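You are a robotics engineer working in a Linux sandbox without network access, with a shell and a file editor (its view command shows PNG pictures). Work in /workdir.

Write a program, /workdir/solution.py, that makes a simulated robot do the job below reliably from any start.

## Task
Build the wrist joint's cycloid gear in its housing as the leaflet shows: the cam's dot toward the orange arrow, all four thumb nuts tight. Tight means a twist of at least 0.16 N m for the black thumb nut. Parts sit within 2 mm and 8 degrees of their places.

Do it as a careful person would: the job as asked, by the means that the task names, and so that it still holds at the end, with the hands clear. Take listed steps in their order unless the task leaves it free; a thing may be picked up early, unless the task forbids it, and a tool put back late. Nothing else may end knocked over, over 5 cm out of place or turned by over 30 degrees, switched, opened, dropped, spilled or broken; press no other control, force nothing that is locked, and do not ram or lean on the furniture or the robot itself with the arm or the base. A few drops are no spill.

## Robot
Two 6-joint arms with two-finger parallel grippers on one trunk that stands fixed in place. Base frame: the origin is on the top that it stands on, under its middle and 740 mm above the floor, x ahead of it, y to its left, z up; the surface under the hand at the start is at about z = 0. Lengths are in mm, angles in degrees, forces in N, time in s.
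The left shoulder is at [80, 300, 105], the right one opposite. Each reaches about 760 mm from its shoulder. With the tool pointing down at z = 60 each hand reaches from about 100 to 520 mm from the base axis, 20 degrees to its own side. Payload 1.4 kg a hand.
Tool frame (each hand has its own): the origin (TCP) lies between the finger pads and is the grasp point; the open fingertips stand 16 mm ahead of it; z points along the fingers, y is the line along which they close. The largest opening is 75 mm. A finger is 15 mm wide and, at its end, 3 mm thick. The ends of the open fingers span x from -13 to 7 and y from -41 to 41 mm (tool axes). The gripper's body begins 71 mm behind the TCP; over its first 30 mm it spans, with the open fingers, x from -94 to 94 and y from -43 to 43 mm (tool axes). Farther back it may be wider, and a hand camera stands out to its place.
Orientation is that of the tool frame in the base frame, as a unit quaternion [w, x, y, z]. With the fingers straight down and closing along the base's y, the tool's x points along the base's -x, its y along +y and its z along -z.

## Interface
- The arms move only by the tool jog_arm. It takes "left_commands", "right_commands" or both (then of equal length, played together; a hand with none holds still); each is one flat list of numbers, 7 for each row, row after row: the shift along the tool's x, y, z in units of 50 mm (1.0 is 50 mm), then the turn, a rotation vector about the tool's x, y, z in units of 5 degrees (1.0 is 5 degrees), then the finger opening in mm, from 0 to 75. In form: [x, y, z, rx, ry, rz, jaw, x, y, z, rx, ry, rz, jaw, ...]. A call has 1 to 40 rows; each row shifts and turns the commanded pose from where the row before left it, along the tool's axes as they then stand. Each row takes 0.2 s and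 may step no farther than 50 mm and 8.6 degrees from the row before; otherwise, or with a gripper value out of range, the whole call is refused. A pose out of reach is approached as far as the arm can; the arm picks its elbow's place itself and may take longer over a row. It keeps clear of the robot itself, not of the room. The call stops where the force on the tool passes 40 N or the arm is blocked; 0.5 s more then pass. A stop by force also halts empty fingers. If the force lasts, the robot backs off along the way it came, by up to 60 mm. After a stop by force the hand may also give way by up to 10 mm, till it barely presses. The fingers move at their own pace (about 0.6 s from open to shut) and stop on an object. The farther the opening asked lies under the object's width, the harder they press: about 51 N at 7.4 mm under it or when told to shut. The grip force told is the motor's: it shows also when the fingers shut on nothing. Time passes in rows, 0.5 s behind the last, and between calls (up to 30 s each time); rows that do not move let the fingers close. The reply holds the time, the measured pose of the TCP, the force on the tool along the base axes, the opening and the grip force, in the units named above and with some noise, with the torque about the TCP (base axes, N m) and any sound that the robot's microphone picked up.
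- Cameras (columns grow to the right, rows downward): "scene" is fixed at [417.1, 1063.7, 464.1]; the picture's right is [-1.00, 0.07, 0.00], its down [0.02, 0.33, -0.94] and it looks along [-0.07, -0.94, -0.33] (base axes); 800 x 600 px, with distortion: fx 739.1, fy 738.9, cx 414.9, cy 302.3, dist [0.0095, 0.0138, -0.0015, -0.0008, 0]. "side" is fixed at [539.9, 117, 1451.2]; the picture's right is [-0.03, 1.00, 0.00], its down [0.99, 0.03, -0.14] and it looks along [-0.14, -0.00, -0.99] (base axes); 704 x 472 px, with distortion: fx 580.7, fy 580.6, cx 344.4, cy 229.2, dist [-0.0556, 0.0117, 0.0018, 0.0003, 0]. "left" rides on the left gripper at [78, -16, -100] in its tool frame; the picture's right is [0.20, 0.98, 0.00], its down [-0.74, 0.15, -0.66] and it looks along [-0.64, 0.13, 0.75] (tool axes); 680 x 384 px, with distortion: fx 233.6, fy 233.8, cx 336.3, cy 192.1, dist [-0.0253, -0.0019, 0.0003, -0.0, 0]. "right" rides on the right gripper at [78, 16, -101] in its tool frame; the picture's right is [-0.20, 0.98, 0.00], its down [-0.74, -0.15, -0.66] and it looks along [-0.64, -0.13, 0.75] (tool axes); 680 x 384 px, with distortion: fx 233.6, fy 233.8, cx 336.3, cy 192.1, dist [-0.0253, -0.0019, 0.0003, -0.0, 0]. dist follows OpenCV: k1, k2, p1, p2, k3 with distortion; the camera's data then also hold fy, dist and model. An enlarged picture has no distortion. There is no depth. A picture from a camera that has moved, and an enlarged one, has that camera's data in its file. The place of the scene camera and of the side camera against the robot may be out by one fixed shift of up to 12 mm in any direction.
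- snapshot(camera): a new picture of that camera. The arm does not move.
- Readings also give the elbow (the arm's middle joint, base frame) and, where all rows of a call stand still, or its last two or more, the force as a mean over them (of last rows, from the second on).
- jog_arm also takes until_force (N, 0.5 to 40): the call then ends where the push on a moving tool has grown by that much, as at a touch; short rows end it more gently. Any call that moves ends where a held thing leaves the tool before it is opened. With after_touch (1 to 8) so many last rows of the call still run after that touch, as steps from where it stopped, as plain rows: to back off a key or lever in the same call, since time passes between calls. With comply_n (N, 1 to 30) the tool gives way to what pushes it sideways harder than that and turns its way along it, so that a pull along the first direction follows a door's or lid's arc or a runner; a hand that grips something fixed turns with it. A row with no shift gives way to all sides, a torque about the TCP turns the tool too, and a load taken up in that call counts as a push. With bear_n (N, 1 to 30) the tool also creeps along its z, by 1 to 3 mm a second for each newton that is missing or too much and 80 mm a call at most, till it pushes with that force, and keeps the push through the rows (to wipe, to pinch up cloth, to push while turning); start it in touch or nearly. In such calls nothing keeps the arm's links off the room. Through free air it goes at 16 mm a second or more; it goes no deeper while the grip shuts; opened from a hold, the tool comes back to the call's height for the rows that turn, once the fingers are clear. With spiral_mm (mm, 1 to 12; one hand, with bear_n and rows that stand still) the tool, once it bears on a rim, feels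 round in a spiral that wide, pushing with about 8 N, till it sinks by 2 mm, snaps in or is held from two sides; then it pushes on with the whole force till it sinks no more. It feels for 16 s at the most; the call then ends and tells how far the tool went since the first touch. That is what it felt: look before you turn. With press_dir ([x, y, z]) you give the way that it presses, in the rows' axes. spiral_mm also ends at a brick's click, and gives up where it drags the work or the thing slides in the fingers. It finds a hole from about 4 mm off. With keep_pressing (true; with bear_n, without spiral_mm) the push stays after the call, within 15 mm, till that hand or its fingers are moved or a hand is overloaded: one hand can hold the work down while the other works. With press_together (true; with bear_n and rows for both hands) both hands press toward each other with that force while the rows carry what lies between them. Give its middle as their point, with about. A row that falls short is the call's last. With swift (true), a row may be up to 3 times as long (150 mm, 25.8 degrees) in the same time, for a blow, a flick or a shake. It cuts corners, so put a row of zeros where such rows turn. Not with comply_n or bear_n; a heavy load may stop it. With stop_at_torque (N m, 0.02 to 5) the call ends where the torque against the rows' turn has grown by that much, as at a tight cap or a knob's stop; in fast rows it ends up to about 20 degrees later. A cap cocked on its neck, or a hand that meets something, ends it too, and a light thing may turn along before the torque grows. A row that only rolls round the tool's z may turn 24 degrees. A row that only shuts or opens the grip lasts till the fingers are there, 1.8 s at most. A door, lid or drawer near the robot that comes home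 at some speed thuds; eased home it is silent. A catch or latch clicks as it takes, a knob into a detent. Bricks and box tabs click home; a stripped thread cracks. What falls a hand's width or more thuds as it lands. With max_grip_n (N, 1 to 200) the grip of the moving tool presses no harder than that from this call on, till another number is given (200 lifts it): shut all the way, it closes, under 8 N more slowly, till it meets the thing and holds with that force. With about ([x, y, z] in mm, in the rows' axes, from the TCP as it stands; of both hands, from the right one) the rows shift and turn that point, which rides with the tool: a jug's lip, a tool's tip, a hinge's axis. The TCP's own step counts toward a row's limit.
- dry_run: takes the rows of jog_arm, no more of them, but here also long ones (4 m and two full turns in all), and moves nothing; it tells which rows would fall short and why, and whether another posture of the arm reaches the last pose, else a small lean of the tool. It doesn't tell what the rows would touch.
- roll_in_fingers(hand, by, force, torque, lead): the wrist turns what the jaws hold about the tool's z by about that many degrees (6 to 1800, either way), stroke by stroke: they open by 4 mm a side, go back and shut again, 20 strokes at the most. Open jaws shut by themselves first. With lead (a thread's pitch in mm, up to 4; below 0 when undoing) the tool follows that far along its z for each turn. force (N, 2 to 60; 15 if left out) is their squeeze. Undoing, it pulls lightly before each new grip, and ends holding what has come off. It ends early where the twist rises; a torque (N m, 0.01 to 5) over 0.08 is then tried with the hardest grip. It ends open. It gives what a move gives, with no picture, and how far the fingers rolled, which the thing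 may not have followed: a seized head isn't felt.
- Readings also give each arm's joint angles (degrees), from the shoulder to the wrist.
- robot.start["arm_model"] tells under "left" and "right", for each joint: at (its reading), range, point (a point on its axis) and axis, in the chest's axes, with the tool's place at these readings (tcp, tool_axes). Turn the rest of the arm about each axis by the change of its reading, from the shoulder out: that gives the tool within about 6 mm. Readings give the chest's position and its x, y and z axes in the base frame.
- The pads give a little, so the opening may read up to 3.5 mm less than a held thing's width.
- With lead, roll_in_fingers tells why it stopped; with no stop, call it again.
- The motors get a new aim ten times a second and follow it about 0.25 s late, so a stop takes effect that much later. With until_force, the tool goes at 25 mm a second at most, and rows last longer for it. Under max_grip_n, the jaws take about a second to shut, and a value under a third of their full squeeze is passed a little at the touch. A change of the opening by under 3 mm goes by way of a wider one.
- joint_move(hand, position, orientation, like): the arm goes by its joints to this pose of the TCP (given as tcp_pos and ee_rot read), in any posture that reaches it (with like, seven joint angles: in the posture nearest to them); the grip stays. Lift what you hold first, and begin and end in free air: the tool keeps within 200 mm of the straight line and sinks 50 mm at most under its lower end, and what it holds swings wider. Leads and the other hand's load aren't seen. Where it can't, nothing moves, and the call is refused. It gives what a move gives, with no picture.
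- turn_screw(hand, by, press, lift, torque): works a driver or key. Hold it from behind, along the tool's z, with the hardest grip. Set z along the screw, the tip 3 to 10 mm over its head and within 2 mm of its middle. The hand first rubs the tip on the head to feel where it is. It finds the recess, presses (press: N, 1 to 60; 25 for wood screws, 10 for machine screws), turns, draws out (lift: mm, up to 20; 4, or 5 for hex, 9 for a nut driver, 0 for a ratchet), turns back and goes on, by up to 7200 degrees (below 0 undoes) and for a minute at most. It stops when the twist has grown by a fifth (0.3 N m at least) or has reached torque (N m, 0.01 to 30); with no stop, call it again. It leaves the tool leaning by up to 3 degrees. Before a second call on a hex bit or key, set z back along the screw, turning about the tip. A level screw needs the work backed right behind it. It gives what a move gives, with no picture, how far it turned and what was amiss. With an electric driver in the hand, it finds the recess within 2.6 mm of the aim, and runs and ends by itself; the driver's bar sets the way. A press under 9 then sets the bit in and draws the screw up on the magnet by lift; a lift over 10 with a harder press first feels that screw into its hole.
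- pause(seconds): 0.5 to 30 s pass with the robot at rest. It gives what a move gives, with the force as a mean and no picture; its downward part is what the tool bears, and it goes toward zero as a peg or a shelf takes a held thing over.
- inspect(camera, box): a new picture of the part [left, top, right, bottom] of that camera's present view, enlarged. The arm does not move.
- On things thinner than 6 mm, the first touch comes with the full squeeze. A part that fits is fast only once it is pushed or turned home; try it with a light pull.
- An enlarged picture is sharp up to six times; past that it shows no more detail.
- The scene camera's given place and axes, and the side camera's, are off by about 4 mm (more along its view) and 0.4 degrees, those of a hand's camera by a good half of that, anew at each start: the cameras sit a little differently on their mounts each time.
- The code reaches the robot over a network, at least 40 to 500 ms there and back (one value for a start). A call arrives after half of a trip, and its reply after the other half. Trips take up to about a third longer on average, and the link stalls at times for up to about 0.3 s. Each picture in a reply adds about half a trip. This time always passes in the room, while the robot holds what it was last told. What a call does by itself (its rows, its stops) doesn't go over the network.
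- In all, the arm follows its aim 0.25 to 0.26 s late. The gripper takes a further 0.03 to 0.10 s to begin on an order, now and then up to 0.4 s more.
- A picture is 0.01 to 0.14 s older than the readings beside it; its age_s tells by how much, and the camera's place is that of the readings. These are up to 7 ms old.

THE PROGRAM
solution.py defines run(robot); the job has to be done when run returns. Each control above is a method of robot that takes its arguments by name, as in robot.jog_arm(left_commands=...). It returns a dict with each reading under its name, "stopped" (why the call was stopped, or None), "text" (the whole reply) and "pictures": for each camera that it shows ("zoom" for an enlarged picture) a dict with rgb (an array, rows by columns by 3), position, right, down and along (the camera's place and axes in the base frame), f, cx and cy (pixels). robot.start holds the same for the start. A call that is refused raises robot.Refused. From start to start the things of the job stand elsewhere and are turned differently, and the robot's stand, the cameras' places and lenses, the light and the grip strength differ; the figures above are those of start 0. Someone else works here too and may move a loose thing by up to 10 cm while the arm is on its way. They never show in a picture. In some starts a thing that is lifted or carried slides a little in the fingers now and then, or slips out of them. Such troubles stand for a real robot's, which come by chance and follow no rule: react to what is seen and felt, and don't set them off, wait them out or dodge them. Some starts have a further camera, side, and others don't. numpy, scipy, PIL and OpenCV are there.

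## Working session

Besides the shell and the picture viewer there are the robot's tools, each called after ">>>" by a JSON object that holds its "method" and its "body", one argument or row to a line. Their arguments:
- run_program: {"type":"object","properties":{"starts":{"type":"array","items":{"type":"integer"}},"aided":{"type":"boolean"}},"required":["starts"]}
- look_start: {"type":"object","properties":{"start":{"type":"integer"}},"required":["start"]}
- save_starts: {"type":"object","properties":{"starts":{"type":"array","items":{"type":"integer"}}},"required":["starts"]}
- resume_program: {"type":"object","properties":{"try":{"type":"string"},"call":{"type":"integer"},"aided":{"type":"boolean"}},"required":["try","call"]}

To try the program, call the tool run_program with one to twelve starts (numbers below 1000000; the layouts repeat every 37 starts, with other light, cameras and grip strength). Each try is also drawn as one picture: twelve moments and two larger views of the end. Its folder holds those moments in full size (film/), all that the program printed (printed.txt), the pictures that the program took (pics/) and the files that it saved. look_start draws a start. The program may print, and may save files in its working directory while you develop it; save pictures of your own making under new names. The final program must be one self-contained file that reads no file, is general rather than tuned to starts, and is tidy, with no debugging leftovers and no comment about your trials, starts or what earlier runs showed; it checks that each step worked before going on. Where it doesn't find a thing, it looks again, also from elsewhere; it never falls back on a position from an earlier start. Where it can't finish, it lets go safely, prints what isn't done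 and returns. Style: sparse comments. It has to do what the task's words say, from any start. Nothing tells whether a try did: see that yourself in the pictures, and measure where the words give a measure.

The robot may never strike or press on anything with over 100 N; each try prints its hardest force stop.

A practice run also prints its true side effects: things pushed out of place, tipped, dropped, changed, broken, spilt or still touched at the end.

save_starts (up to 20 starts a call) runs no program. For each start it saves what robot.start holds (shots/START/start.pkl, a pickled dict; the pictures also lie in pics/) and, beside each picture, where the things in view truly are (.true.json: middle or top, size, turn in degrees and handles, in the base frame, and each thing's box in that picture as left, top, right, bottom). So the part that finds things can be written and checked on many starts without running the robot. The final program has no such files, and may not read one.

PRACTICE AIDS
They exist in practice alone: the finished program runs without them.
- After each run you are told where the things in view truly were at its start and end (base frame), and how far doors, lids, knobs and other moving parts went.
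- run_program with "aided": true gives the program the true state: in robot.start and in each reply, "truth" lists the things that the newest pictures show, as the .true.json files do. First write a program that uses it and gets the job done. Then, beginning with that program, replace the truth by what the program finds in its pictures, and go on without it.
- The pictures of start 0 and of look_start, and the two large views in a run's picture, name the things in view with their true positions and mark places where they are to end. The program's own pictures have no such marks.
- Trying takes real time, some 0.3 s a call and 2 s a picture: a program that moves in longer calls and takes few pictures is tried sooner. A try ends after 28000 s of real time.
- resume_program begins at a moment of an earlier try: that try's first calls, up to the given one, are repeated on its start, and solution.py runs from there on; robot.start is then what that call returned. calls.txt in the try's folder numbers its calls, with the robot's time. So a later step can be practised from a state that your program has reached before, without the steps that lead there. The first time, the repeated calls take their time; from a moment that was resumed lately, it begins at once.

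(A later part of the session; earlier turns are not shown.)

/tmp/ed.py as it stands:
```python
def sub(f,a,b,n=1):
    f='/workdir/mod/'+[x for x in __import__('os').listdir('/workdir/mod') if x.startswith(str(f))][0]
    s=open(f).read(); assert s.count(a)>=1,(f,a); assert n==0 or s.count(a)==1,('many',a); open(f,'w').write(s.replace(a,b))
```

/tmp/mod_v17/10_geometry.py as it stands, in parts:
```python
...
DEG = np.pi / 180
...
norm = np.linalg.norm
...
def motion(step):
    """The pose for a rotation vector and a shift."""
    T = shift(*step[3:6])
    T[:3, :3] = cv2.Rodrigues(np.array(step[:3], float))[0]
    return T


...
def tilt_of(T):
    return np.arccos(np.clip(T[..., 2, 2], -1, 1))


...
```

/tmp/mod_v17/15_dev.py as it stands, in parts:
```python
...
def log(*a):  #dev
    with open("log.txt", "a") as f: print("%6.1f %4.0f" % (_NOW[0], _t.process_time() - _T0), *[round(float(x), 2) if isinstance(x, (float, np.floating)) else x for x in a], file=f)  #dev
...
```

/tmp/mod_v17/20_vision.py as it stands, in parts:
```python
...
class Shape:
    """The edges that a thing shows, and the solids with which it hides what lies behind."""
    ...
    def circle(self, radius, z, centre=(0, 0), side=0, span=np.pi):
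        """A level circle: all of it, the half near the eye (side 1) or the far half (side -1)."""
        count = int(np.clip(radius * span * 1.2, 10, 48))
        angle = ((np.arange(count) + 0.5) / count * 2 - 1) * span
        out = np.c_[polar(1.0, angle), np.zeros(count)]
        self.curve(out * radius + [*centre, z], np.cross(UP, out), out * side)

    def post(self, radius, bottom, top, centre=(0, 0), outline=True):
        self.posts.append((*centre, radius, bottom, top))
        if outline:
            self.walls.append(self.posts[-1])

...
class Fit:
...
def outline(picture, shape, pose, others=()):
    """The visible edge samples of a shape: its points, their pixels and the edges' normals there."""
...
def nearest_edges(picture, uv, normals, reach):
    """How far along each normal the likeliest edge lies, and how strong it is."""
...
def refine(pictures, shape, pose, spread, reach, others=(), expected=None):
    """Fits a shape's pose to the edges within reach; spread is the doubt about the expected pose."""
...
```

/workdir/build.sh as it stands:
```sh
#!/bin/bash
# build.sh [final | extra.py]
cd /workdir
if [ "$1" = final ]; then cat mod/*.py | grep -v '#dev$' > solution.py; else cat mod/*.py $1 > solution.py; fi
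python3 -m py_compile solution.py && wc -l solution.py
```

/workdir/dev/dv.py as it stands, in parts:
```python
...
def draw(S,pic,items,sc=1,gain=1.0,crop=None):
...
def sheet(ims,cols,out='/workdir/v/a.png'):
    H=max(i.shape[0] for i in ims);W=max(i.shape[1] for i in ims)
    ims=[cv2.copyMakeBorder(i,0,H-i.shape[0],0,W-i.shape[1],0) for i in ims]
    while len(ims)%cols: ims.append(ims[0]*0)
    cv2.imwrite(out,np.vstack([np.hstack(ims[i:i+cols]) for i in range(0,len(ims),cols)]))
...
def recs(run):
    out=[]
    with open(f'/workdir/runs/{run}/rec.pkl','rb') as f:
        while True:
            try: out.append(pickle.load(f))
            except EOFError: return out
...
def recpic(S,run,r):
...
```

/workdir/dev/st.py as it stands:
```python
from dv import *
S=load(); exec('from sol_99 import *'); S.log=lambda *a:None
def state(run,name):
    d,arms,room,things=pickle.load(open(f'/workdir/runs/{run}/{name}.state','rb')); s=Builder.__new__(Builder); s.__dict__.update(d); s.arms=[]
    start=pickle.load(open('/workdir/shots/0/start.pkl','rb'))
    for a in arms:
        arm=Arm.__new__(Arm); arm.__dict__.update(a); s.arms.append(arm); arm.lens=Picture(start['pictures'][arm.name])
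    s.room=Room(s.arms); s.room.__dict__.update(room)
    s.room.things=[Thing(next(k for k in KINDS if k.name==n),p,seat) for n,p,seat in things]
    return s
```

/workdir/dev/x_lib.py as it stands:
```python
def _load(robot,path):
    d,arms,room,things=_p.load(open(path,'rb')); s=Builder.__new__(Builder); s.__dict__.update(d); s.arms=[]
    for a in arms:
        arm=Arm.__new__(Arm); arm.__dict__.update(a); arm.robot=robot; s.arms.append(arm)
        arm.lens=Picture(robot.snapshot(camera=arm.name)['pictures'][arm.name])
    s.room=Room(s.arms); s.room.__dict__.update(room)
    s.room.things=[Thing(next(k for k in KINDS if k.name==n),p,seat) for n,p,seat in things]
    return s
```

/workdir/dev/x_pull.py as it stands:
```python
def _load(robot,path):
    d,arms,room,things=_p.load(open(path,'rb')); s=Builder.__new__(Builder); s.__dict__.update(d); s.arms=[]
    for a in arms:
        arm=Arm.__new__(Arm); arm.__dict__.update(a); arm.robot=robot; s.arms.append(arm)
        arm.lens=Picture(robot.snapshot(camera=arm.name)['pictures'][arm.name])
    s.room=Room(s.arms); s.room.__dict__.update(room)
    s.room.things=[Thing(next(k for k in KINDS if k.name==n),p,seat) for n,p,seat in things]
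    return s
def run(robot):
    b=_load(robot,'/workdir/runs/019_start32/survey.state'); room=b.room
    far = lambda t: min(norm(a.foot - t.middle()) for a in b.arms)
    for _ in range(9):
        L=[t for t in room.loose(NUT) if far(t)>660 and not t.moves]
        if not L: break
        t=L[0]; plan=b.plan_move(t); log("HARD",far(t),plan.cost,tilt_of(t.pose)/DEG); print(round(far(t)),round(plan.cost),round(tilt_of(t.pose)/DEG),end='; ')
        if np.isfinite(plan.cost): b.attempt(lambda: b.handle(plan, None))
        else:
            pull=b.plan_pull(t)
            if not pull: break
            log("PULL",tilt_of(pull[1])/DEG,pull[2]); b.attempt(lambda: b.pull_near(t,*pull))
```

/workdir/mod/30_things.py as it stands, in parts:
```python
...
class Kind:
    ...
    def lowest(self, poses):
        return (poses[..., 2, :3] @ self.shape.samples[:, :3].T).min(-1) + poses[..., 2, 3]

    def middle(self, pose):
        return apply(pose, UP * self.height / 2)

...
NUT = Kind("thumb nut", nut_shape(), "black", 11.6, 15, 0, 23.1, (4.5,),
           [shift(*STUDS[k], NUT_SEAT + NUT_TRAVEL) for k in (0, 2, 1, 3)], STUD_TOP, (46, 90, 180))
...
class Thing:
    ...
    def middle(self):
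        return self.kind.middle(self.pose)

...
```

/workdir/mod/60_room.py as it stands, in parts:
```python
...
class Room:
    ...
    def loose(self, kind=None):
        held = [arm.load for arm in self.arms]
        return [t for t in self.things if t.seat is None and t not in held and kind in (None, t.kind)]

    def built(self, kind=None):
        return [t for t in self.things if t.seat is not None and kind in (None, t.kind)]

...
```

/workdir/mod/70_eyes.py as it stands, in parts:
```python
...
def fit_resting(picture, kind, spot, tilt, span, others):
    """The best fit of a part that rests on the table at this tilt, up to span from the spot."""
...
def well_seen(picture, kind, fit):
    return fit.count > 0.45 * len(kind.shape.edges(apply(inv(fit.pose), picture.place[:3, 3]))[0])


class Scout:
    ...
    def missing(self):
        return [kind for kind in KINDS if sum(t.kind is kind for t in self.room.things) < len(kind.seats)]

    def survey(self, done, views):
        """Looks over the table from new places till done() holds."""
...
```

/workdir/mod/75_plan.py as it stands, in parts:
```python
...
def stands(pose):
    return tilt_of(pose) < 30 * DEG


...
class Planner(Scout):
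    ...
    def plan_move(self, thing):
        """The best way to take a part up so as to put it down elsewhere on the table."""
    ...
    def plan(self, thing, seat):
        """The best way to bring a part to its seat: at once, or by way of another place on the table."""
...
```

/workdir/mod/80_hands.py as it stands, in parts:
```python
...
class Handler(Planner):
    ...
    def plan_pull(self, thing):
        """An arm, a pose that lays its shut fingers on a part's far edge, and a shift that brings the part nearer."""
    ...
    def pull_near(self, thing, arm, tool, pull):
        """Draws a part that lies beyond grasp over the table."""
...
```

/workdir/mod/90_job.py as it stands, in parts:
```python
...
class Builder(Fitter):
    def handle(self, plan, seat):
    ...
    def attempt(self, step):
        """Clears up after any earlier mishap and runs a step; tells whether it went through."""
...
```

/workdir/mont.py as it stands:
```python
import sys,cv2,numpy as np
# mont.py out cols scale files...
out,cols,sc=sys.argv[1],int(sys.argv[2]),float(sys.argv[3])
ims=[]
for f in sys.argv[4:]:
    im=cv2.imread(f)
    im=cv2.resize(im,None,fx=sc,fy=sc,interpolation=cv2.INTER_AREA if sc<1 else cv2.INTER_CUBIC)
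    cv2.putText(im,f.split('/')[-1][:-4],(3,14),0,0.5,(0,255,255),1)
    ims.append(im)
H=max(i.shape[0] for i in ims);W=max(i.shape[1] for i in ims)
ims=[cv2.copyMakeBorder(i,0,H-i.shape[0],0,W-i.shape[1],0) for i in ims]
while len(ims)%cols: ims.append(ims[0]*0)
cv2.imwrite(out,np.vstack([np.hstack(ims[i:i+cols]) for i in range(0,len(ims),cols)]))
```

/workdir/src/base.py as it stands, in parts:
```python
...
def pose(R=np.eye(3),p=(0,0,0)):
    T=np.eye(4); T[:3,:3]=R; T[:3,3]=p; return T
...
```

>>> {"method": "resume_program", "body": {
  "try": "019_start32",
  "call": 74
}}

```text
start 32: the program crashed; ended at 139 s after 2 calls; force stops 0; side effects: none; picture: runs/020_start32/film.png
truly, at the start (base frame, mm): eccentric cam middle [159.0, 98.0, 9.0], turned -150.0 degrees; bronze roller middle [96.0, 64.0, 8.0], turned -39.0 degrees; bronze roller middle [228.0, 207.0, 8.0], turned -172.0 degrees; bronze roller middle [282.0, 160.0, 8.0], turned -20.0 degrees; bronze roller middle [279.0, 17.0, 8.0], turned 117.0 degrees; bronze roller middle [310.0, 138.0, 8.0], turned 142.0 degrees; bronze roller middle [317.0, 102.0, 8.0], turned 137.0 degrees; bronze roller middle [278.0, -73.0, 8.0], turned -104.0 degrees; bronze roller middle [48.0, 146.0, 8.0], turned 11.0 degrees; cycloid disc middle [189.0, -97.0, 12.0], turned 89.0 degrees; output flange middle [285.0, -162.0, 20.0], turned -21.0 degrees; ball bearing middle [403.0, 38.0, 5.0], turned -118.0 degrees; gear cover middle [531.0, -170.0, 11.0], turned 103.0 degrees; black thumb nut middle [708.0, -351.0, 8.0], turned -66.0 degrees; black thumb nut middle [472.0, -18.0, 8.0], turned -10.0 degrees; black thumb nut middle [607.0, -303.0, 8.0], turned 172.0 degrees
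truly, at the end (base frame, mm): eccentric cam middle [159.0, 98.0, 9.0], turned -150.0 degrees; bronze roller middle [96.0, 64.0, 8.0], turned -39.0 degrees; bronze roller middle [228.0, 207.0, 8.0], turned -172.0 degrees; bronze roller middle [282.0, 160.0, 8.0], turned -20.0 degrees; bronze roller middle [279.0, 17.0, 8.0], turned 117.0 degrees; bronze roller middle [310.0, 138.0, 8.0], turned 142.0 degrees; bronze roller middle [317.0, 102.0, 8.0], turned 137.0 degrees; bronze roller middle [278.0, -73.0, 8.0], turned -104.0 degrees; bronze roller middle [48.0, 146.0, 8.0], turned 11.0 degrees; cycloid disc middle [189.0, -97.0, 12.0], turned 89.0 degrees; output flange middle [285.0, -162.0, 20.0], turned -21.0 degrees; ball bearing middle [403.0, 38.0, 5.0], turned -118.0 degrees; gear cover middle [531.0, -170.0, 11.0], turned 103.0 degrees; black thumb nut middle [708.0, -351.0, 8.0], turned -66.0 degrees; black thumb nut middle [472.0, -18.0, 8.0], turned -10.0 degrees; black thumb nut middle [607.0, -303.0, 8.0], turned 172.0 degrees
Traceback (most recent call last):
  File "solution.py", line 2351, in run
    t=L[0]; plan=b.plan_move(t); log("HARD",far(t),plan.cost,tilt_of(t.pose)/DEG); print(round(far(t)),round(plan.cost),round(tilt_of(t.pose)/DEG),end='; ')
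                                                                                                       ~~~~~^^^^^^^^^^^
OverflowError: cannot convert float infinity to integer
```

```bash
cd /workdir; sed -i 's/round(plan.cost),/"%.0f"%plan.cost,/' dev/x_pull.py; ./build.sh dev/x_pull.py
```

```text
2356 solution.py
```

>>> {"method": "resume_program", "body": {
  "try": "019_start32",
  "call": 74
}}

```text
start 32: the program ran to its end; ended at 303 s after 131 calls; force stops 0; side effects: none; picture: runs/021_start32/film.png
truly, at the start (base frame, mm): eccentric cam middle [159.0, 98.0, 9.0], turned -150.0 degrees; bronze roller middle [96.0, 64.0, 8.0], turned -39.0 degrees; bronze roller middle [228.0, 207.0, 8.0], turned -172.0 degrees; bronze roller middle [282.0, 160.0, 8.0], turned -20.0 degrees; bronze roller middle [279.0, 17.0, 8.0], turned 117.0 degrees; bronze roller middle [310.0, 138.0, 8.0], turned 142.0 degrees; bronze roller middle [317.0, 102.0, 8.0], turned 137.0 degrees; bronze roller middle [278.0, -73.0, 8.0], turned -104.0 degrees; bronze roller middle [48.0, 146.0, 8.0], turned 11.0 degrees; cycloid disc middle [189.0, -97.0, 12.0], turned 89.0 degrees; output flange middle [285.0, -162.0, 20.0], turned -21.0 degrees; ball bearing middle [403.0, 38.0, 5.0], turned -118.0 degrees; gear cover middle [531.0, -170.0, 11.0], turned 103.0 degrees; black thumb nut middle [708.0, -351.0, 8.0], turned -66.0 degrees; black thumb nut middle [472.0, -18.0, 8.0], turned -10.0 degrees; black thumb nut middle [607.0, -303.0, 8.0], turned 172.0 degrees
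truly, at the end (base frame, mm): eccentric cam middle [159.0, 98.0, 9.0], turned -150.0 degrees; bronze roller middle [96.0, 64.0, 8.0], turned -39.0 degrees; bronze roller middle [228.0, 207.0, 8.0], turned -172.0 degrees; bronze roller middle [282.0, 160.0, 8.0], turned -20.0 degrees; bronze roller middle [279.0, 17.0, 8.0], turned 117.0 degrees; bronze roller middle [310.0, 138.0, 8.0], turned 142.0 degrees; bronze roller middle [317.0, 102.0, 8.0], turned 137.0 degrees; bronze roller middle [278.0, -73.0, 8.0], turned -104.0 degrees; bronze roller middle [48.0, 146.0, 8.0], turned 11.0 degrees; cycloid disc middle [189.0, -97.0, 12.0], turned 89.0 degrees; output flange middle [285.0, -162.0, 20.0], turned -21.0 degrees; ball bearing middle [403.0, 38.0, 5.0], turned -118.0 degrees; gear cover middle [531.0, -170.0, 11.0], turned 103.0 degrees; black thumb nut middle [708.0, -351.0, 8.0], turned -66.0 degrees; black thumb nut middle [472.0, -18.0, 8.0], turned -10.0 degrees; black thumb nut middle [607.0, -303.0, 8.0], turned 172.0 degrees
740 inf 0; 732 inf 46; 723 inf 90; 692 inf 0; 662 14 46;
```

```bash
cd /workdir; grep -E "HARD|PULL|pulled|press|LOST|blob|put|hold|width|TROUB| at " runs/021_start32/log.txt | cut -c1-150; ls runs/021_start32/ | grep -E "press|nut_0" | tr '\n' ' '
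```

```text
   0.0    0 HARD 740.03 inf 0.0
   0.0    1 PULL 110.0 [-40.97 -36.69   0.  ]
 165.3    5   press [ 1.32  0.03 -1.2 ] [-0.1  0.   0.6] 13
 167.4    6   pulled [-2.43 -4.37 -1.21] [2.8 1.1 0.6] None
 170.1    8   pulled [ -8.8  -10.08  -0.87] [ 1.  -0.2  0.4] None
 172.8    9   pulled [-15.14 -16.62  -1.05] [ 2.9  0.3 -1. ] None
 175.5   10   pulled [-22.13 -22.89  -1.17] [1.3 0.5 1. ] None
 178.2   11   pulled [-30.14 -30.56  -8.69] [-0.5 -0.3 -0.4] (array([22.54, 25.77,  5.81]), np.float64(46.0))
 181.2   12 HARD 732.42 inf 46.0
 181.2   14 PULL 113.0 [-63.71 -56.27   0.  ]
 184.8   14 blob black [716.1  -94.78   9.  ] None
 184.8   15 blob black [ 672.22 -138.67    9.  ] None
 199.3   17   press [ 1.91  0.34 -0.3 ] [-1.8  0.  -0.3] 46
 200.9   18   pulled [-0.42 -5.61 -0.4 ] [1.9 0.  1. ] (array([0.58, 2.04, 0.71]), np.float64(46.0))
 203.5   20   pulled [ -6.83 -12.32   0.28] [ 4.3  0.6 -0.4] (array([5.21, 4.2 , 8.53]), np.float64(90.0))
 206.1   21   pulled [-13.54 -15.87   1.47] [1.4 0.4 1.3] (array([7.99, 8.35, 8.43]), np.float64(90.0))
 208.9   21 HARD 723.05 inf 90.0
 208.9   23 PULL 119.0 [-83.42 -16.3    0.  ]
 218.2   25 blob white [1025.04 -308.91    9.  ] None
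 232.3   28   press [1.71 2.07 2.66] [ 3.4 -0.3  1. ] 72
 233.8   29   pulled [-4.12  0.93  0.59] [1.6 0.8 1.2] None
 236.3   30   pulled [-11.7   -0.83   1.69] [3.  0.5 0.7] None
 238.9   32   pulled [-23.3   -3.59  -7.08] [ 2.5  0.3 -0.1] None
 241.6   33   pulled [-30.81  -4.92  -7.31] [1.3 0.4 1.1] None
 244.3   34   pulled [-39.7   -5.96  -7.62] [ 1.7 -0.4  1. ] None
 246.9   35   pulled [-50.29  -7.6  -10.55] [3.4 1.3 0. ] None
 249.6   36   pulled [-58.93  -9.93 -11.32] [1.  0.8 0.2] None
 252.3   38   pulled [-67.29 -11.14 -11.65] [ 1.8  0.  -0.4] None
 255.1   39   pulled [-74.92 -12.43 -11.79] [0.8 0.3 0.4] None
 257.9   40   pulled [-84.24 -15.36 -12.19] [ 0.4 -0.3  0.3] None
 260.5   40 LOST thumb nut [ 687.97 -164.37   11.55]
 260.5   43 blob black [ 739.32 -161.43    9.  ] thumb nut
 260.5   43 HARD 692.15 inf 0.0
 260.5   47 PULL 125.0 [-83.41 -16.34   0.  ]
 283.3   50   press [ 1.52  0.74 -0.57] [-0.8 -0.2  1.6] 132
 284.8   52   pulled [-3.92  0.55  0.34] [1.7 0.  1.6] (array([-0.01, -0.77, -4.  ]), np.float64(0.0))
 287.4   53   pulled [-11.52  -1.02   1.13] [1.8 0.7 1.7] (array([ 2.08, -0.57, -4.  ]), np.float64(0.0))
 290.1   54   pulled [-20.16  -3.22   2.43] [1.9 0.3 1.3] (array([ 5.3 , -0.29, -4.  ]), np.float64(0.0))
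 292.7   55   pulled [-27.94  -4.52   3.8 ] [4.2 1.7 0.5] (array([ 5.79,  1.01, -1.72]), np.float64(0.0))
 295.3   56   pulled [-35.36  -5.97   3.71] [ 0.5 -0.2  0. ] (array([10.11, -2.14,  4.16]), np.float64(46.0))
 298.1   56 HARD 662.01 14.44 46.0
 302.3   57 blob black [ 623.47 -136.59    9.  ] None
 302.3   58 LOST thumb nut [ 713.07 -173.16    5.01]
ov_001_thumb_nut_0.jpg ov_005_thumb_nut_0.jpg ov_009_thumb_nut_0.jpg ov_013_press.jpg ov_014_thumb_nut_0.jpg ov_018_thumb_nut_0.jpg ov_022_thumb_nut_0.jpg ov_026_thumb_nut_0.jpg ov_030_thumb_nut_0.jpg ov_035_thumb_nut_0.jpg ov_037_thumb_nut_0.jpg ov_038_thumb_nut_0.jpg ov_042_thumb_nut_0.jpg ov_044_thumb_nut_0.jpg ov_046_press.jpg ov_047_thumb_nut_0.jpg ov_051_thumb_nut_0.jpg ov_055_thumb_nut_0.jpg ov_060_thumb_nut_0.jpg ov_064_thumb_nut_0.jpg ov_068_thumb_nut_0.jpg ov_072_press.jpg ov_073_thumb_nut_0.jpg ov_077_thumb_nut_0.jpg ov_081_thumb_nut_0.jpg ov_085_thumb_nut_0.jpg ov_089_thumb_nut_0.jpg ov_093_thumb_nut_0.jpg ov_097_thumb_nut_0.jpg ov_101_thumb_nut_0.jpg ov_105_thumb_nut_0.jpg ov_109_thumb_nut_0.jpg ov_114_thumb_nut_0.jpg ov_120_thumb_nut_0.jpg ov_124_thumb_nut_0.jpg ov_128_thumb_nut_0.jpg ov_132_press.jpg ov_133_thumb_nut_0.jpg ov_137_thumb_nut_0.jpg ov_141_thumb_nut_0.jpg ov_145_thumb_nut_0.jpg ov_149_thumb_nut_0.jpg ov_154_thumb_nut_0.jpg ov_155_thumb_nut_0.jpg 
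```

```bash
cd /workdir; R=runs/021_start32; python3 mont.py v/a.png 3 0.6 $R/ov_013* $R/ov_014* $R/ov_018* $R/ov_022* $R/ov_026* $R/ov_031* $R/ov_072* $R/ov_075* $R/ov_083* $R/ov_114* $R/ov_133* $R/ov_156*; tail -8 $R/log.txt | cut -c1-150
```

```text
 302.3   57   ident cam 0 0.3 94 [ 617.23 -128.34   -4.5 ] 49.19 153
 302.3   57   ident thumb nut 0 0.25 80 [ 625.96 -138.61   -2.04] -0.0 154
 302.3   57 blob black [ 623.47 -136.59    9.  ] None
 302.3   57   ident thumb nut 0 0.67 101 [ 707.66 -173.82   -5.24] -0.0 155
 302.3   58   ident thumb nut 46 0.59 83 [ 712.09 -171.83   -1.34] -156.24 156
 302.3   58   ident thumb nut 90 0.51 83 [ 710.02 -173.15    7.33] -158.55 157
 302.3   58   ident thumb nut 180 0.62 121 [ 711.71 -171.6    13.41] 0.0 158
 302.3   58 LOST thumb nut [ 713.07 -173.16    5.01]
```

View /workdir/v/a.png

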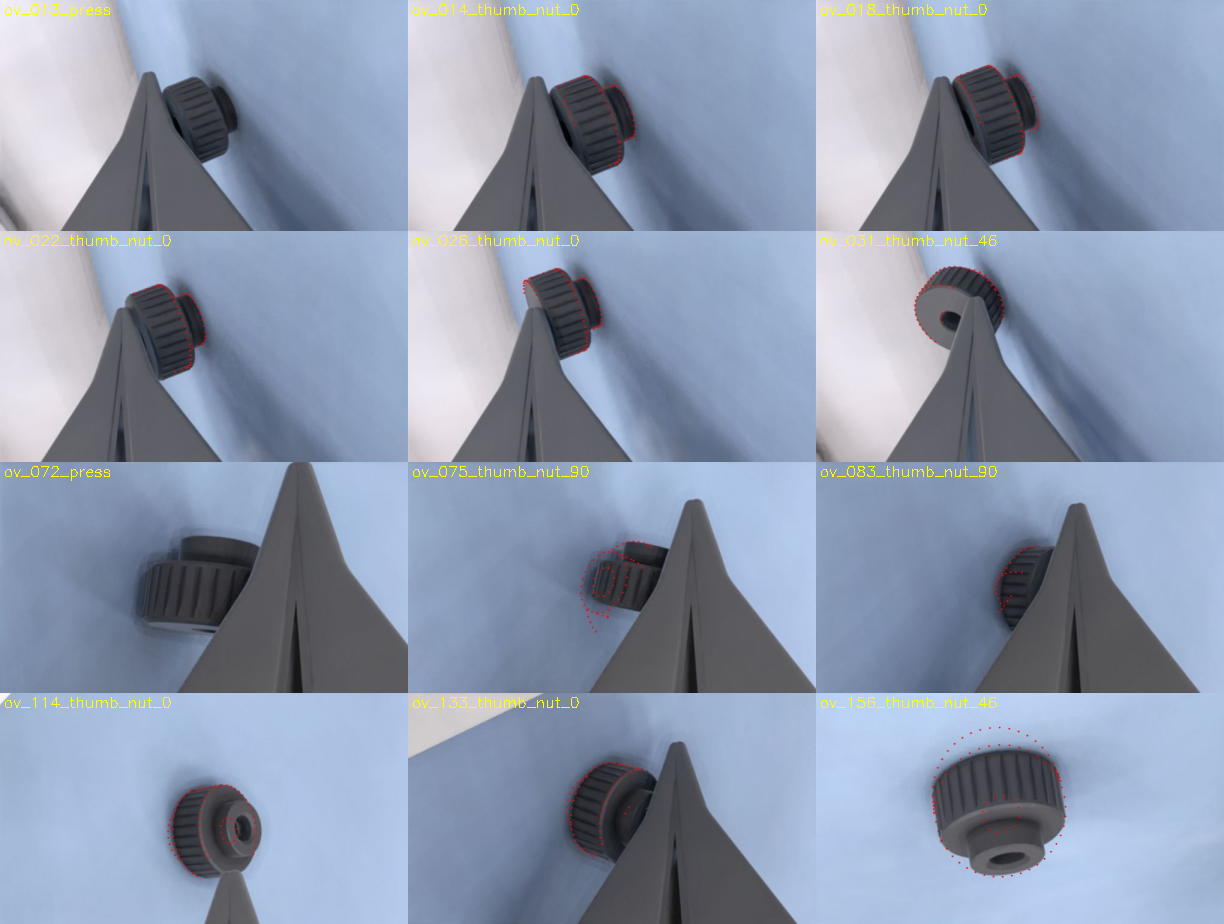

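```bash
cd /workdir/dev; cat > /tmp/q.py <<'E'
import sys; sys.path.insert(0,'/workdir/dev')
from st import *
from scipy.optimize import minimize
def shape(p):
    rc,zs,rs,zk,zt,rt,rh,rb=p
    s=Shape(); s.post(11.55,zk,zt); s.post(rc,0,zs); s.post(rs,zs,zk,outline=False); s.post(rt,zt,15,outline=False)
    for r,z in ((rc,0),(rh,0),(rc,zs),(rs,zs),(11.55,zk),(rt,15),(rb,15)): s.circle(r,z)
    return s
P=[]
for run,ns in (('021_start32',{158:180,117:180,2:0}),('019_start32',{137:46}),('019_start18',{163:90,145:0}),('017_start21',{112:46})):
  for r in recs(run):
    if r.get('n') in ns:
        P.append([recpic(S,run,r),fit_resting(recpic(S,run,r),NUT,NUT.middle(r['pose']),ns[r['n']]*DEG,12,[]).pose])
ims=[]
sh=shape([6,5,10.8,6,14.5,11,3.25,3.25])
for p,T in P:
    f=refine([p],NUT.shape,T,[.1,.1,.1,5,5,5],2); g=refine([p],sh,T,[.1,.1,.1,5,5,5],2); print(round(f.quality,2),round(g.quality,2),tilt_of(g.pose)/DEG,NUT.lowest(g.pose))
    ims+= [draw(S,p,[(NUT.shape,f.pose)],2,1.6,300),draw(S,p,[(sh,g.pose)],2,1.6,300)]
sheet(ims[:12],4)
E
python3 /tmp/q.py
```

```text
0.8 0.8 1.4865087506489996 0.9792093720168
0.71 0.58 173.59911111590415 -0.5812928395111534
0.58 0.64 178.84887666151786 -0.23174047774201512
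0.92 0.97 45.80097745825691 1.145231350556684
0.91 0.8 1.9748563458919395 0.6237112401206308
0.92 0.92 91.12296467777912 0.24876517345445137
0.87 0.93 47.48749077500593 -0.9716294703131059
```

View /workdir/v/a.png

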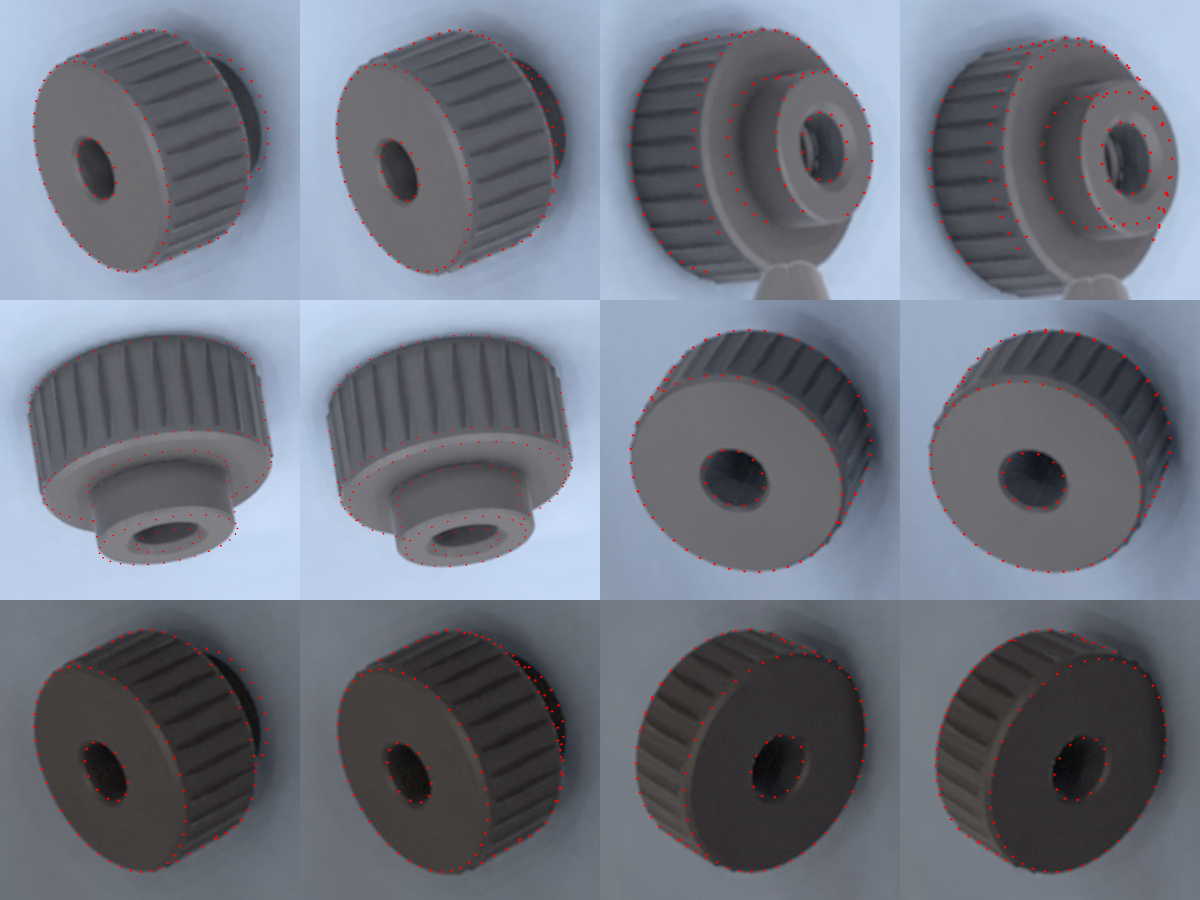

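```bash
cd /workdir/dev; cat > /tmp/q.py <<'E'
import sys; sys.path.insert(0,'/workdir/dev')
from st import *
def shape(p):
    rc,zs,R,zt,rt,rh,rb,zc,rs=p
    s=Shape(); s.post(R,zs,zt); s.post(rc,zc,zs)
    for r,z in ((rc,zc),(rb,0),(rc,zs),(rs,zs),(rt,zt),(rh,zt)): s.circle(r,z)
    return s
P=[]
for run,ns in (('021_start32',{158:180,117:180,5:0,9:0,14:0,26:0,44:46}),('019_start32',{137:46,125:0}),('019_start18',{163:90,145:0,153:0}),('017_start21',{112:46})):
  for r in recs(run):
    if r.get('n') in ns:
        p=recpic(S,run,r); sp=NUT.middle(r['pose'])
        P.append([p,fit_resting(p,NUT,sp,ns[r['n']]*DEG,12,[]).pose])
for run in ('016_start7','019_start5','019_start17'):
  k=0
  for r in recs(run):
    if r.get('name')=='thumb nut_0' and k<5:
        p=recpic(S,run,r); f=refine([p],NUT.shape,r['pose'],[.006,.006,.1,5,5,5],1)
        if f.quality>.8: P.append([p,f.pose]); k+=1
def score(x,upd=False):
    s=shape(x); out=[]
    for it in P:
        p,T=it; f=refine([p],s,T,[.03,.03,.1,3,3,3],1.0)
        pts,uv,n=outline(p,s,f.pose); px=norm(f.pose[:3,3]-p.place[:3,3])/p.f; gap,st=nearest_edges(p,uv,n,max(2,.8/px))
        out.append(np.mean(np.exp(-(gap*px/.3)**2)*np.clip(st/2,0,1)))
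        if upd: it[1]=f.pose
    return np.array(out)
x=np.array([6.4,5.3,11.55,15,11.35,3.25,3.25,0,11.4]); print(len(P),score([7,6.2,11.55,15,11.35,3.25,3.25,0,11.55]).mean()); best=score(x,True).mean()
for step in (.4,.4,.2,.2,.1,.1):
    for k in range(len(x)):
        if k==3: continue
        for w in (1,-1):
            y=x.copy(); y[k]+=w*step; s=score(y).mean()
            if s>best: best,x=s,y; break
    best=score(x,True).mean(); print(x,best)
print(score(x)); print(np.array([[tilt_of(T)/DEG,NUT.lowest(T)] for p,T in P]).T)
sheet([draw(S,p,[(shape(x),T)],2,1.6,300) for p,T in P[:8]],4)
E
python3 /tmp/q.py
```

```text
26 0.741593178799998
[ 6.8   5.7  11.55 15.   11.35  3.25  3.65  0.4  11.  ] 0.8043549673026527
[ 6.4   5.3  11.55 15.   11.35  3.25  3.65  0.4  11.  ] 0.8252088638455002
[ 6.6   5.3  11.55 15.   11.35  3.25  3.85  0.6  11.  ] 0.8395215796736254
[ 6.6   5.5  11.55 15.   11.35  3.25  3.85  0.6  11.  ] 0.8433855009109315
[ 6.7   5.6  11.55 15.   11.35  3.25  3.95  0.7  11.1 ] 0.8535595862085817
[ 6.7   5.7  11.55 15.   11.35  3.25  4.05  0.7  11.1 ] 0.8569868884076032
[0.83 0.81 0.89 0.86 0.88 0.76 0.76 0.86 0.83 0.91 0.91 0.86 0.78 0.79 0.87 0.86 0.89 0.92 0.89 0.85 0.84 0.86 0.86 0.89 0.89 0.83]
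[[  1.17   1.13   1.16   1.42  46.7  176.25 177.58   1.01  42.88   1.02   1.07  90.41  43.02   0.4    0.89   0.8    0.77   0.66   0.39   0.94   0.5    0.85   0.21   0.33   0.38   0.55]
 [  1.79   1.51   1.22   0.59   0.53   2.35  -0.13   1.18   0.77   0.88   0.2    0.15  -1.62   1.71   0.65  -3.03   0.52  -0.06   2.94   4.44   2.26  -0.59   4.17   2.44   1.87   0.31]]
```

```bash
cd /workdir; python3 - <<'E'
import sys; sys.path.insert(0,'/tmp')
from ed import sub
sub(30,'''    shape.post(11.55, 6.2, 15)
    shape.post(7, 0, 6.2)
    for radius, z in ((7, 0), (3.25, 0), (7, 6.2), (11.55, 6.2), (11.35, 15), (3.25, 15)):''','''    shape.post(11.55, 5.7, 15)
    shape.post(6.7, 0.7, 5.7)
    for radius, z in ((4, 0), (6.7, 0.7), (6.7, 5.7), (11.1, 5.7), (11.35, 15), (3.25, 15)):''')
E
cd dev; cat > /tmp/q.py <<'E'
import sys; sys.path.insert(0,'/workdir/dev')
from st import *
for run,ns in (('021_start32',{158:180,117:180,5:0,9:0,14:0,18:0,26:0,44:46,133:180}),('019_start32',{137:46,125:0}),('019_start18',{163:90,145:0,153:0}),('017_start21',{112:46})):
  for r in recs(run):
    if r.get('n') in ns:
        p=recpic(S,run,r); sp=NUT.middle(r['pose']); o=[]
        for t in (0,46,90,180):
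            f=fit_resting(p,NUT,sp,t*DEG,12,[]); o.append('%s%.2f/%d%s'%('*'*(t==ns[r['n']]),f.quality,f.count,'' if well_seen(p,NUT,f) else '?'))
        print(r['n'],*o)
E
python3 /tmp/q.py
```

```text
5 *0.84/88 0.56/64 0.56/64 0.47/125
9 *0.82/88 0.50/64 0.50/129 0.48/125
14 *0.95/44 0.62/37 0.71/59 0.49/35?
18 *0.88/48 0.62/37 0.65/54 0.44/27?
26 *0.88/57 0.60/40 0.57/90 0.38/37?
44 0.32/82 *0.94/64 0.67/64 0.37/123
117 0.67/51 0.65/55 0.63/49 *0.69/98
133 0.90/30? 0.71/34 0.63/82 *0.90/48?
158 0.69/78 0.59/64 0.55/64 *0.70/125
125 *0.90/80 0.63/123 0.59/64 0.50/125
137 0.41/85 *0.88/64 0.77/64 0.30/124
145 *0.96/73 0.64/64 0.65/132 0.59/123
153 *0.95/76 0.56/123 0.66/64 0.54/123
163 0.51/75 0.69/64 *0.95/64 0.47/123
112 0.46/76 *0.91/64 0.84/64 0.42/126
```

```bash
cd /workdir/dev; cat > /tmp/q.py <<'E'
import sys; sys.path.insert(0,'/workdir/dev')
from st import *
ims=[]
for r in recs('021_start32'):
    if r.get('n') in (117,158):
        p=recpic(S,'021_start32',r); f=fit_resting(p,NUT,NUT.middle(r['pose']),np.pi,12,[]); f=refine([p],NUT.shape,f.pose,[.006,.006,.1,3,3,3],1)
        pts,uv,n=outline(p,NUT.shape,f.pose); px=norm(f.pose[:3,3]-p.place[:3,3])/p.f; gap,st=nearest_edges(p,uv,n,max(2,.6/px))
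        key=np.c_[norm(pts[:,:2],axis=1).round(1),pts[:,2].round(1)]; print(px,f.quality,NUT.lowest(f.pose))
        for k in np.unique(key,axis=0):
            m=(key==k).all(1)
            if m.sum()>4: print(k,m.sum(),(gap[m]*px).round(1).tolist(),np.median(st[m]).round(1))
        ims.append(draw(S,p,[(NUT.shape,f.pose)],3,2,500))
sheet(ims,2)
E
python3 /tmp/q.py
```

```text
0.15533194769087602 0.7040816326530612 2.669996993469667
[4. 0.] 15 [0.2, 0.1, 0.1, 0.1, -0.1, -0.3, -0.2, -0.0, 0.0, -0.5, -0.5, -0.3, 0.0, 0.1, 0.2] 8.5
[6.7 0.7] 22 [-0.1, -0.1, -0.2, -0.2, -0.1, -0.2, -0.0, -0.3, -0.3, -0.3, -0.3, -0.3, -0.3, -0.3, -0.3, 0.1, 0.1, -0.3, -0.2, -0.0, -0.1, -0.1] 28.3
[6.7 5.7] 12 [-0.4, -0.1, -0.0, -0.1, 0.2, -0.1, -0.2, 0.1, -0.1, -0.0, -0.7, 0.1] 8.8
[11.1  5.7] 21 [-0.2, 0.3, 0.3, 0.3, 0.3, 0.3, 0.3, 0.3, -0.6, -0.5, -0.4, -0.5, -0.3, -0.5, -0.5, -0.2, -0.1, -0.1, 0.0, -0.0, -0.1] 13.1
[11.4 15. ] 16 [-0.0, 0.0, 0.0, -0.0, -0.0, 0.1, 0.0, 0.0, 0.1, 0.1, 0.1, 0.1, 0.0, 0.1, -0.1, -0.1] 30.4
0.11492843100449826 0.712 0.4601050063779244
[4. 0.] 15 [-0.6, 0.3, 0.2, -0.1, -0.4, -0.4, -0.4, -0.5, -0.4, -0.3, 0.1, 0.3, -0.5, -0.4, -0.5] 32.0
[6.7 0.7] 25 [-0.2, -0.1, -0.1, -0.0, -0.1, 0.3, -0.1, -0.1, -0.1, -0.1, -0.1, -0.2, -0.2, -0.2, -0.3, 0.2, -0.2, -0.1, -0.1, -0.1, -0.1, -0.1, -0.1, -0.2, -0.2] 32.7
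[6.7 5.7] 15 [-0.1, -0.2, -0.0, 0.1, 0.1, 0.0, 0.2, 0.3, -0.1, -0.0, -0.1, -0.1, -0.1, -0.1, -0.2] 8.6
[11.1  5.7] 33 [-0.2, -0.1, -0.1, -0.1, -0.0, -0.1, -0.4, -0.2, 0.5, -0.2, -0.3, -0.3, -0.3, -0.3, -0.3, -0.3, -0.3, -0.3, -0.4, -0.4, -0.4, -0.5, -0.4, -0.4, -0.4, -0.3, -0.2, 0.0, 0.1, 0.1, 0.0, -0.0, -0.6] 18.9
[11.3 15. ] 5 [0.1, 0.1, 0.0, 0.0, 0.0] 22.6
[11.4 15. ] 16 [0.6, 0.1, 0.2, 0.2, 0.1, 0.1, 0.0, 0.0, 0.0, 0.0, 0.1, 0.2, 0.2, 0.2, 0.2, 0.1] 23.1
```

```bash
cd /workdir; python3 - <<'E'
import sys; sys.path.insert(0,'/tmp')
from ed import sub
sub(20,'''        fit = Fit(fit.pose @ motion(step), (abs(gap - J @ step) < 2 * noise).sum() / total, total, information)''',
'''        matched = abs(gap - J @ step) < np.maximum(2 * noise, 0.38)
        fit = Fit(fit.pose @ motion(step), matched.sum() / total, total, information)''')
sub(30,'(11.1, 5.7)','(11.25, 5.75)')
E
cd dev; cat > /tmp/q.py <<'E'
import sys; sys.path.insert(0,'/workdir/dev')
from st import *
for run,ns in (('021_start32',{158:180,117:180,5:0,9:0,14:0,18:0,26:0,44:46,133:180}),('019_start32',{137:46,125:0}),('019_start18',{163:90,145:0,153:0}),('017_start21',{112:46})):
  for r in recs(run):
    if r.get('n') in ns:
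        p=recpic(S,run,r); sp=NUT.middle(r['pose']); o=[]
        for t in (0,46,90,180):
            f=fit_resting(p,NUT,sp,t*DEG,12,[]); o.append('%s%.2f/%d%s'%('*'*(t==ns[r['n']]),f.quality,f.count,'' if well_seen(p,NUT,f) else '?'))
        print(r['n'],*o)
E
python3 /tmp/q.py
```

```text
5 *0.91/94 0.67/64 0.61/132 0.56/125
9 *0.91/95 0.66/64 0.57/131 0.54/125
14 *0.98/48 0.70/37 0.81/57 0.53/36?
18 *0.92/52 0.74/39 0.69/59 0.47/32?
26 *0.92/61 0.70/40 0.62/74 0.38/37?
44 0.64/90 *1.00/64 0.77/64 0.48/124
117 0.75/55 0.80/55 0.67/105 *0.96/100
133 1.00/33 0.84/32 0.72/82 *0.98/53?
158 0.85/91 0.78/64 0.70/64 *0.97/125
125 *0.95/92 0.65/124 0.72/64 0.58/125
137 0.51/93 *0.98/64 0.86/64 0.44/126
145 *0.96/82 0.78/64 0.74/133 0.69/124
153 *0.98/89 0.73/64 0.83/64 0.71/124
163 0.69/87 0.88/64 *0.98/64 0.58/124
112 0.61/87 *0.98/64 0.88/64 0.52/127
```

```bash
cd /workdir; python3 - <<'E'
import sys; sys.path.insert(0,'/tmp')
from ed import sub
sub(70,'best = (0.68, None, None)','best = (0.7, None, None)')
E
cat dev/x_lib.py > dev/x_pull.py; cat >> dev/x_pull.py <<'E'
def run(robot):
    b=_load(robot,'/workdir/runs/019_start32/survey.state'); room=b.room
    far = lambda t: min(norm(a.foot - t.middle()) for a in b.arms)
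    for _ in range(14):
        b.survey(lambda: NUT not in b.missing(), 5)
        L=[t for t in room.loose(NUT) if far(t)>660 or not stands(t.pose)]
        if not L: break
        t=L[0]; plan=b.plan_move(t); log("HARD",far(t),plan.cost,tilt_of(t.pose)/DEG); print(round(far(t)),"%.0f"%plan.cost,round(tilt_of(t.pose)/DEG),end='; ')
        if np.isfinite(plan.cost): b.attempt(lambda: b.handle(plan, None))
        else:
            pull=b.plan_pull(t)
            if not pull: break
            log("PULL",tilt_of(pull[1])/DEG,pull[2]); b.attempt(lambda: b.pull_near(t,*pull))
E
./build.sh dev/x_pull.py
```

```text
2358 solution.py
```

>>> {"method": "resume_program", "body": {
  "try": "019_start32",
  "call": 74
}}

```text
start 32: the program ran to its end; ended at 309 s after 147 calls; force stops 0; side effects: none; picture: runs/022_start32/film.png
truly, at the start (base frame, mm): eccentric cam middle [159.0, 98.0, 9.0], turned -150.0 degrees; bronze roller middle [96.0, 64.0, 8.0], turned -39.0 degrees; bronze roller middle [228.0, 207.0, 8.0], turned -172.0 degrees; bronze roller middle [282.0, 160.0, 8.0], turned -20.0 degrees; bronze roller middle [279.0, 17.0, 8.0], turned 117.0 degrees; bronze roller middle [310.0, 138.0, 8.0], turned 142.0 degrees; bronze roller middle [317.0, 102.0, 8.0], turned 137.0 degrees; bronze roller middle [278.0, -73.0, 8.0], turned -104.0 degrees; bronze roller middle [48.0, 146.0, 8.0], turned 11.0 degrees; cycloid disc middle [189.0, -97.0, 12.0], turned 89.0 degrees; output flange middle [285.0, -162.0, 20.0], turned -21.0 degrees; ball bearing middle [403.0, 38.0, 5.0], turned -118.0 degrees; gear cover middle [531.0, -170.0, 11.0], turned 103.0 degrees; black thumb nut middle [708.0, -351.0, 8.0], turned -66.0 degrees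; black thumb nut middle [472.0, -18.0, 8.0], turned -10.0 degrees; black thumb nut middle [607.0, -303.0, 8.0], turned 172.0 degrees
truly, at the end (base frame, mm): eccentric cam middle [159.0, 98.0, 9.0], turned -150.0 degrees; bronze roller middle [96.0, 64.0, 8.0], turned -39.0 degrees; bronze roller middle [228.0, 207.0, 8.0], turned -172.0 degrees; bronze roller middle [282.0, 160.0, 8.0], turned -20.0 degrees; bronze roller middle [279.0, 17.0, 8.0], turned 117.0 degrees; bronze roller middle [310.0, 138.0, 8.0], turned 142.0 degrees; bronze roller middle [317.0, 102.0, 8.0], turned 137.0 degrees; bronze roller middle [278.0, -73.0, 8.0], turned -104.0 degrees; bronze roller middle [48.0, 146.0, 8.0], turned 11.0 degrees; cycloid disc middle [189.0, -97.0, 12.0], turned 89.0 degrees; output flange middle [285.0, -162.0, 20.0], turned -21.0 degrees; ball bearing middle [403.0, 38.0, 5.0], turned -118.0 degrees; gear cover middle [531.0, -170.0, 11.0], turned 103.0 degrees; black thumb nut middle [708.0, -351.0, 8.0], turned -66.0 degrees; black thumb nut middle [472.0, -18.0, 8.0], turned -10.0 degrees; black thumb nut middle [607.0, -303.0, 8.0], turned 172.0 degrees
740 inf 0; 736 inf 0; 721 inf 0; 708 inf 0; 687 inf 46; 688 inf 0; 682 inf 46; 678 11 0;
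```

```bash
cd /workdir; grep -E "HARD|PULL|pulled|LOST|put|hold|width|TROUB| at " runs/022_start32/log.txt | sed 's/array//g; s/np.float64//g' | cut -c1-130
```

```text
   0.0    0 HARD 740.03 inf 0.0
   0.0    1 PULL 110.0 [-40.97 -36.69   0.  ]
 165.0    3   pulled [-2.03 -4.47 -0.85] [0.9 0.1 0.7] (([0.17, 0.68, 1.16]), (0.0))
 166.6    4   pulled [ -9.12 -10.15  -0.55] [2.1 1.1 0.2] (([3.11, 3.33, 0.8 ]), (0.0))
 168.3    4   pulled [-14.85 -15.86  -0.49] [2.5 0.2 0.3] (([7.59, 8.2 , 0.74]), (0.0))
 170.2    4 HARD 736.47 inf 0.0
 170.2    6 PULL 113.0 [-41.2  -36.44   0.  ]
 186.8    7   pulled [-4.2  -4.02 -0.8 ] [1.2 1.  0.5] (([ 0.77, -0.45,  0.88]), (0.0))
 188.5    7   pulled [-11.43  -9.19  -0.21] [1.7 0.6 0. ] (([3.11, 1.04, 0.91]), (0.0))
 190.1    7   pulled [-16.99 -15.39   0.04] [1.2 0.8 0. ] (([5.21, 3.06, 0.67]), (0.0))
 192.0    8 HARD 720.83 inf 0.0
 192.0   11 PULL 116.0 [-64.12 -55.8    0.  ]
 206.8   12   pulled [-0.85 -2.28 -0.89] [1.7 0.8 0.1] (([ 1.61, -1.38,  0.88]), (0.0))
 208.4   13   pulled [-8.19 -7.29 -0.1 ] [4.5 0.8 0.2] (([ 3.73, -0.27,  1.11]), (0.0))
 211.0   14   pulled [-14.32 -12.32   0.13] [3.2 1.  0.6] (([5.79, 1.61, 0.68]), (0.0))
 213.8   14 HARD 708.17 inf 0.0
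 213.8   17 PULL 119.0 [-83.53 -15.71   0.  ]
 233.1   19   pulled [-4.03 -0.22 -0.32] [4.4 0.3 1.1] (([ 5.82, -2.77,  5.91]), (46.0))
 235.2   20   pulled [-11.42  -1.27  -0.55] [2.8 0.3 0.8] (([ 8.46, -1.66,  5.26]), (46.0))
 237.8   21   pulled [-20.02  -3.32   0.19] [1.8 0.  1. ] None
 240.4   22   pulled [-28.7   -4.2    1.45] [ 4.4  0.2 -1. ] None
 243.1   23   pulled [-36.98  -5.64   0.94] [ 3.9  1.  -0.8] (([23.17, -5.09,  4.55]), (46.0))
 245.9   23 HARD 687.27 inf 46.0
 245.9   28 PULL 128.0 [-83.44 -16.22   0.  ]
 252.3   29 HARD 688.0 inf 0.0
 252.3   32 PULL 125.0 [-83.34 -16.73   0.  ]
 266.2   34   pulled [-4.02 -0.9  -0.98] [1.6 0.8 1.1] (([ 7.91, -4.38,  4.4 ]), (46.0))
 268.8   34   pulled [-11.83  -1.42   1.02] [ 4.5 -0.1 -0.4] (([12.14, -5.82,  3.67]), (46.0))
 271.1   35 HARD 682.15 inf 46.0
 271.1   39 PULL 131.0 [-83.4 -16.4   0. ]
 277.1   40 HARD 678.24 11.38 0.0
 292.9   41   at [3.6  1.5  1.64] lag [ 0.28 -0.15 -0.45  0.21  0.32  0.17]
 293.9   41   width 20.0 [ 0.98  1.26 -0.24]
 296.7   42   hold thumb nut 0.89 72 [-2.98  0.17 -1.76] [-0.12 -0.43  0.18] 71
 302.1   44   hold thumb nut 0.88 72 [-3.    0.18 -1.67] [-0.18 -0.41  0.23] 72
 305.8   44   put thumb nut [ 423.45 -238.51    1.97] 0.28 off [ 1.03  0.25 -1.1 ]
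```

```bash
cd /workdir; python3 - <<'E'
import sys; sys.path.insert(0,'/tmp')
from ed import sub
sub(90,'for t in self.room.built(kind)), 14)','for t in self.room.built(kind)), 24)')
E
./build.sh; cp -r mod /tmp/mod_v23
```

```text
2337 solution.py
```

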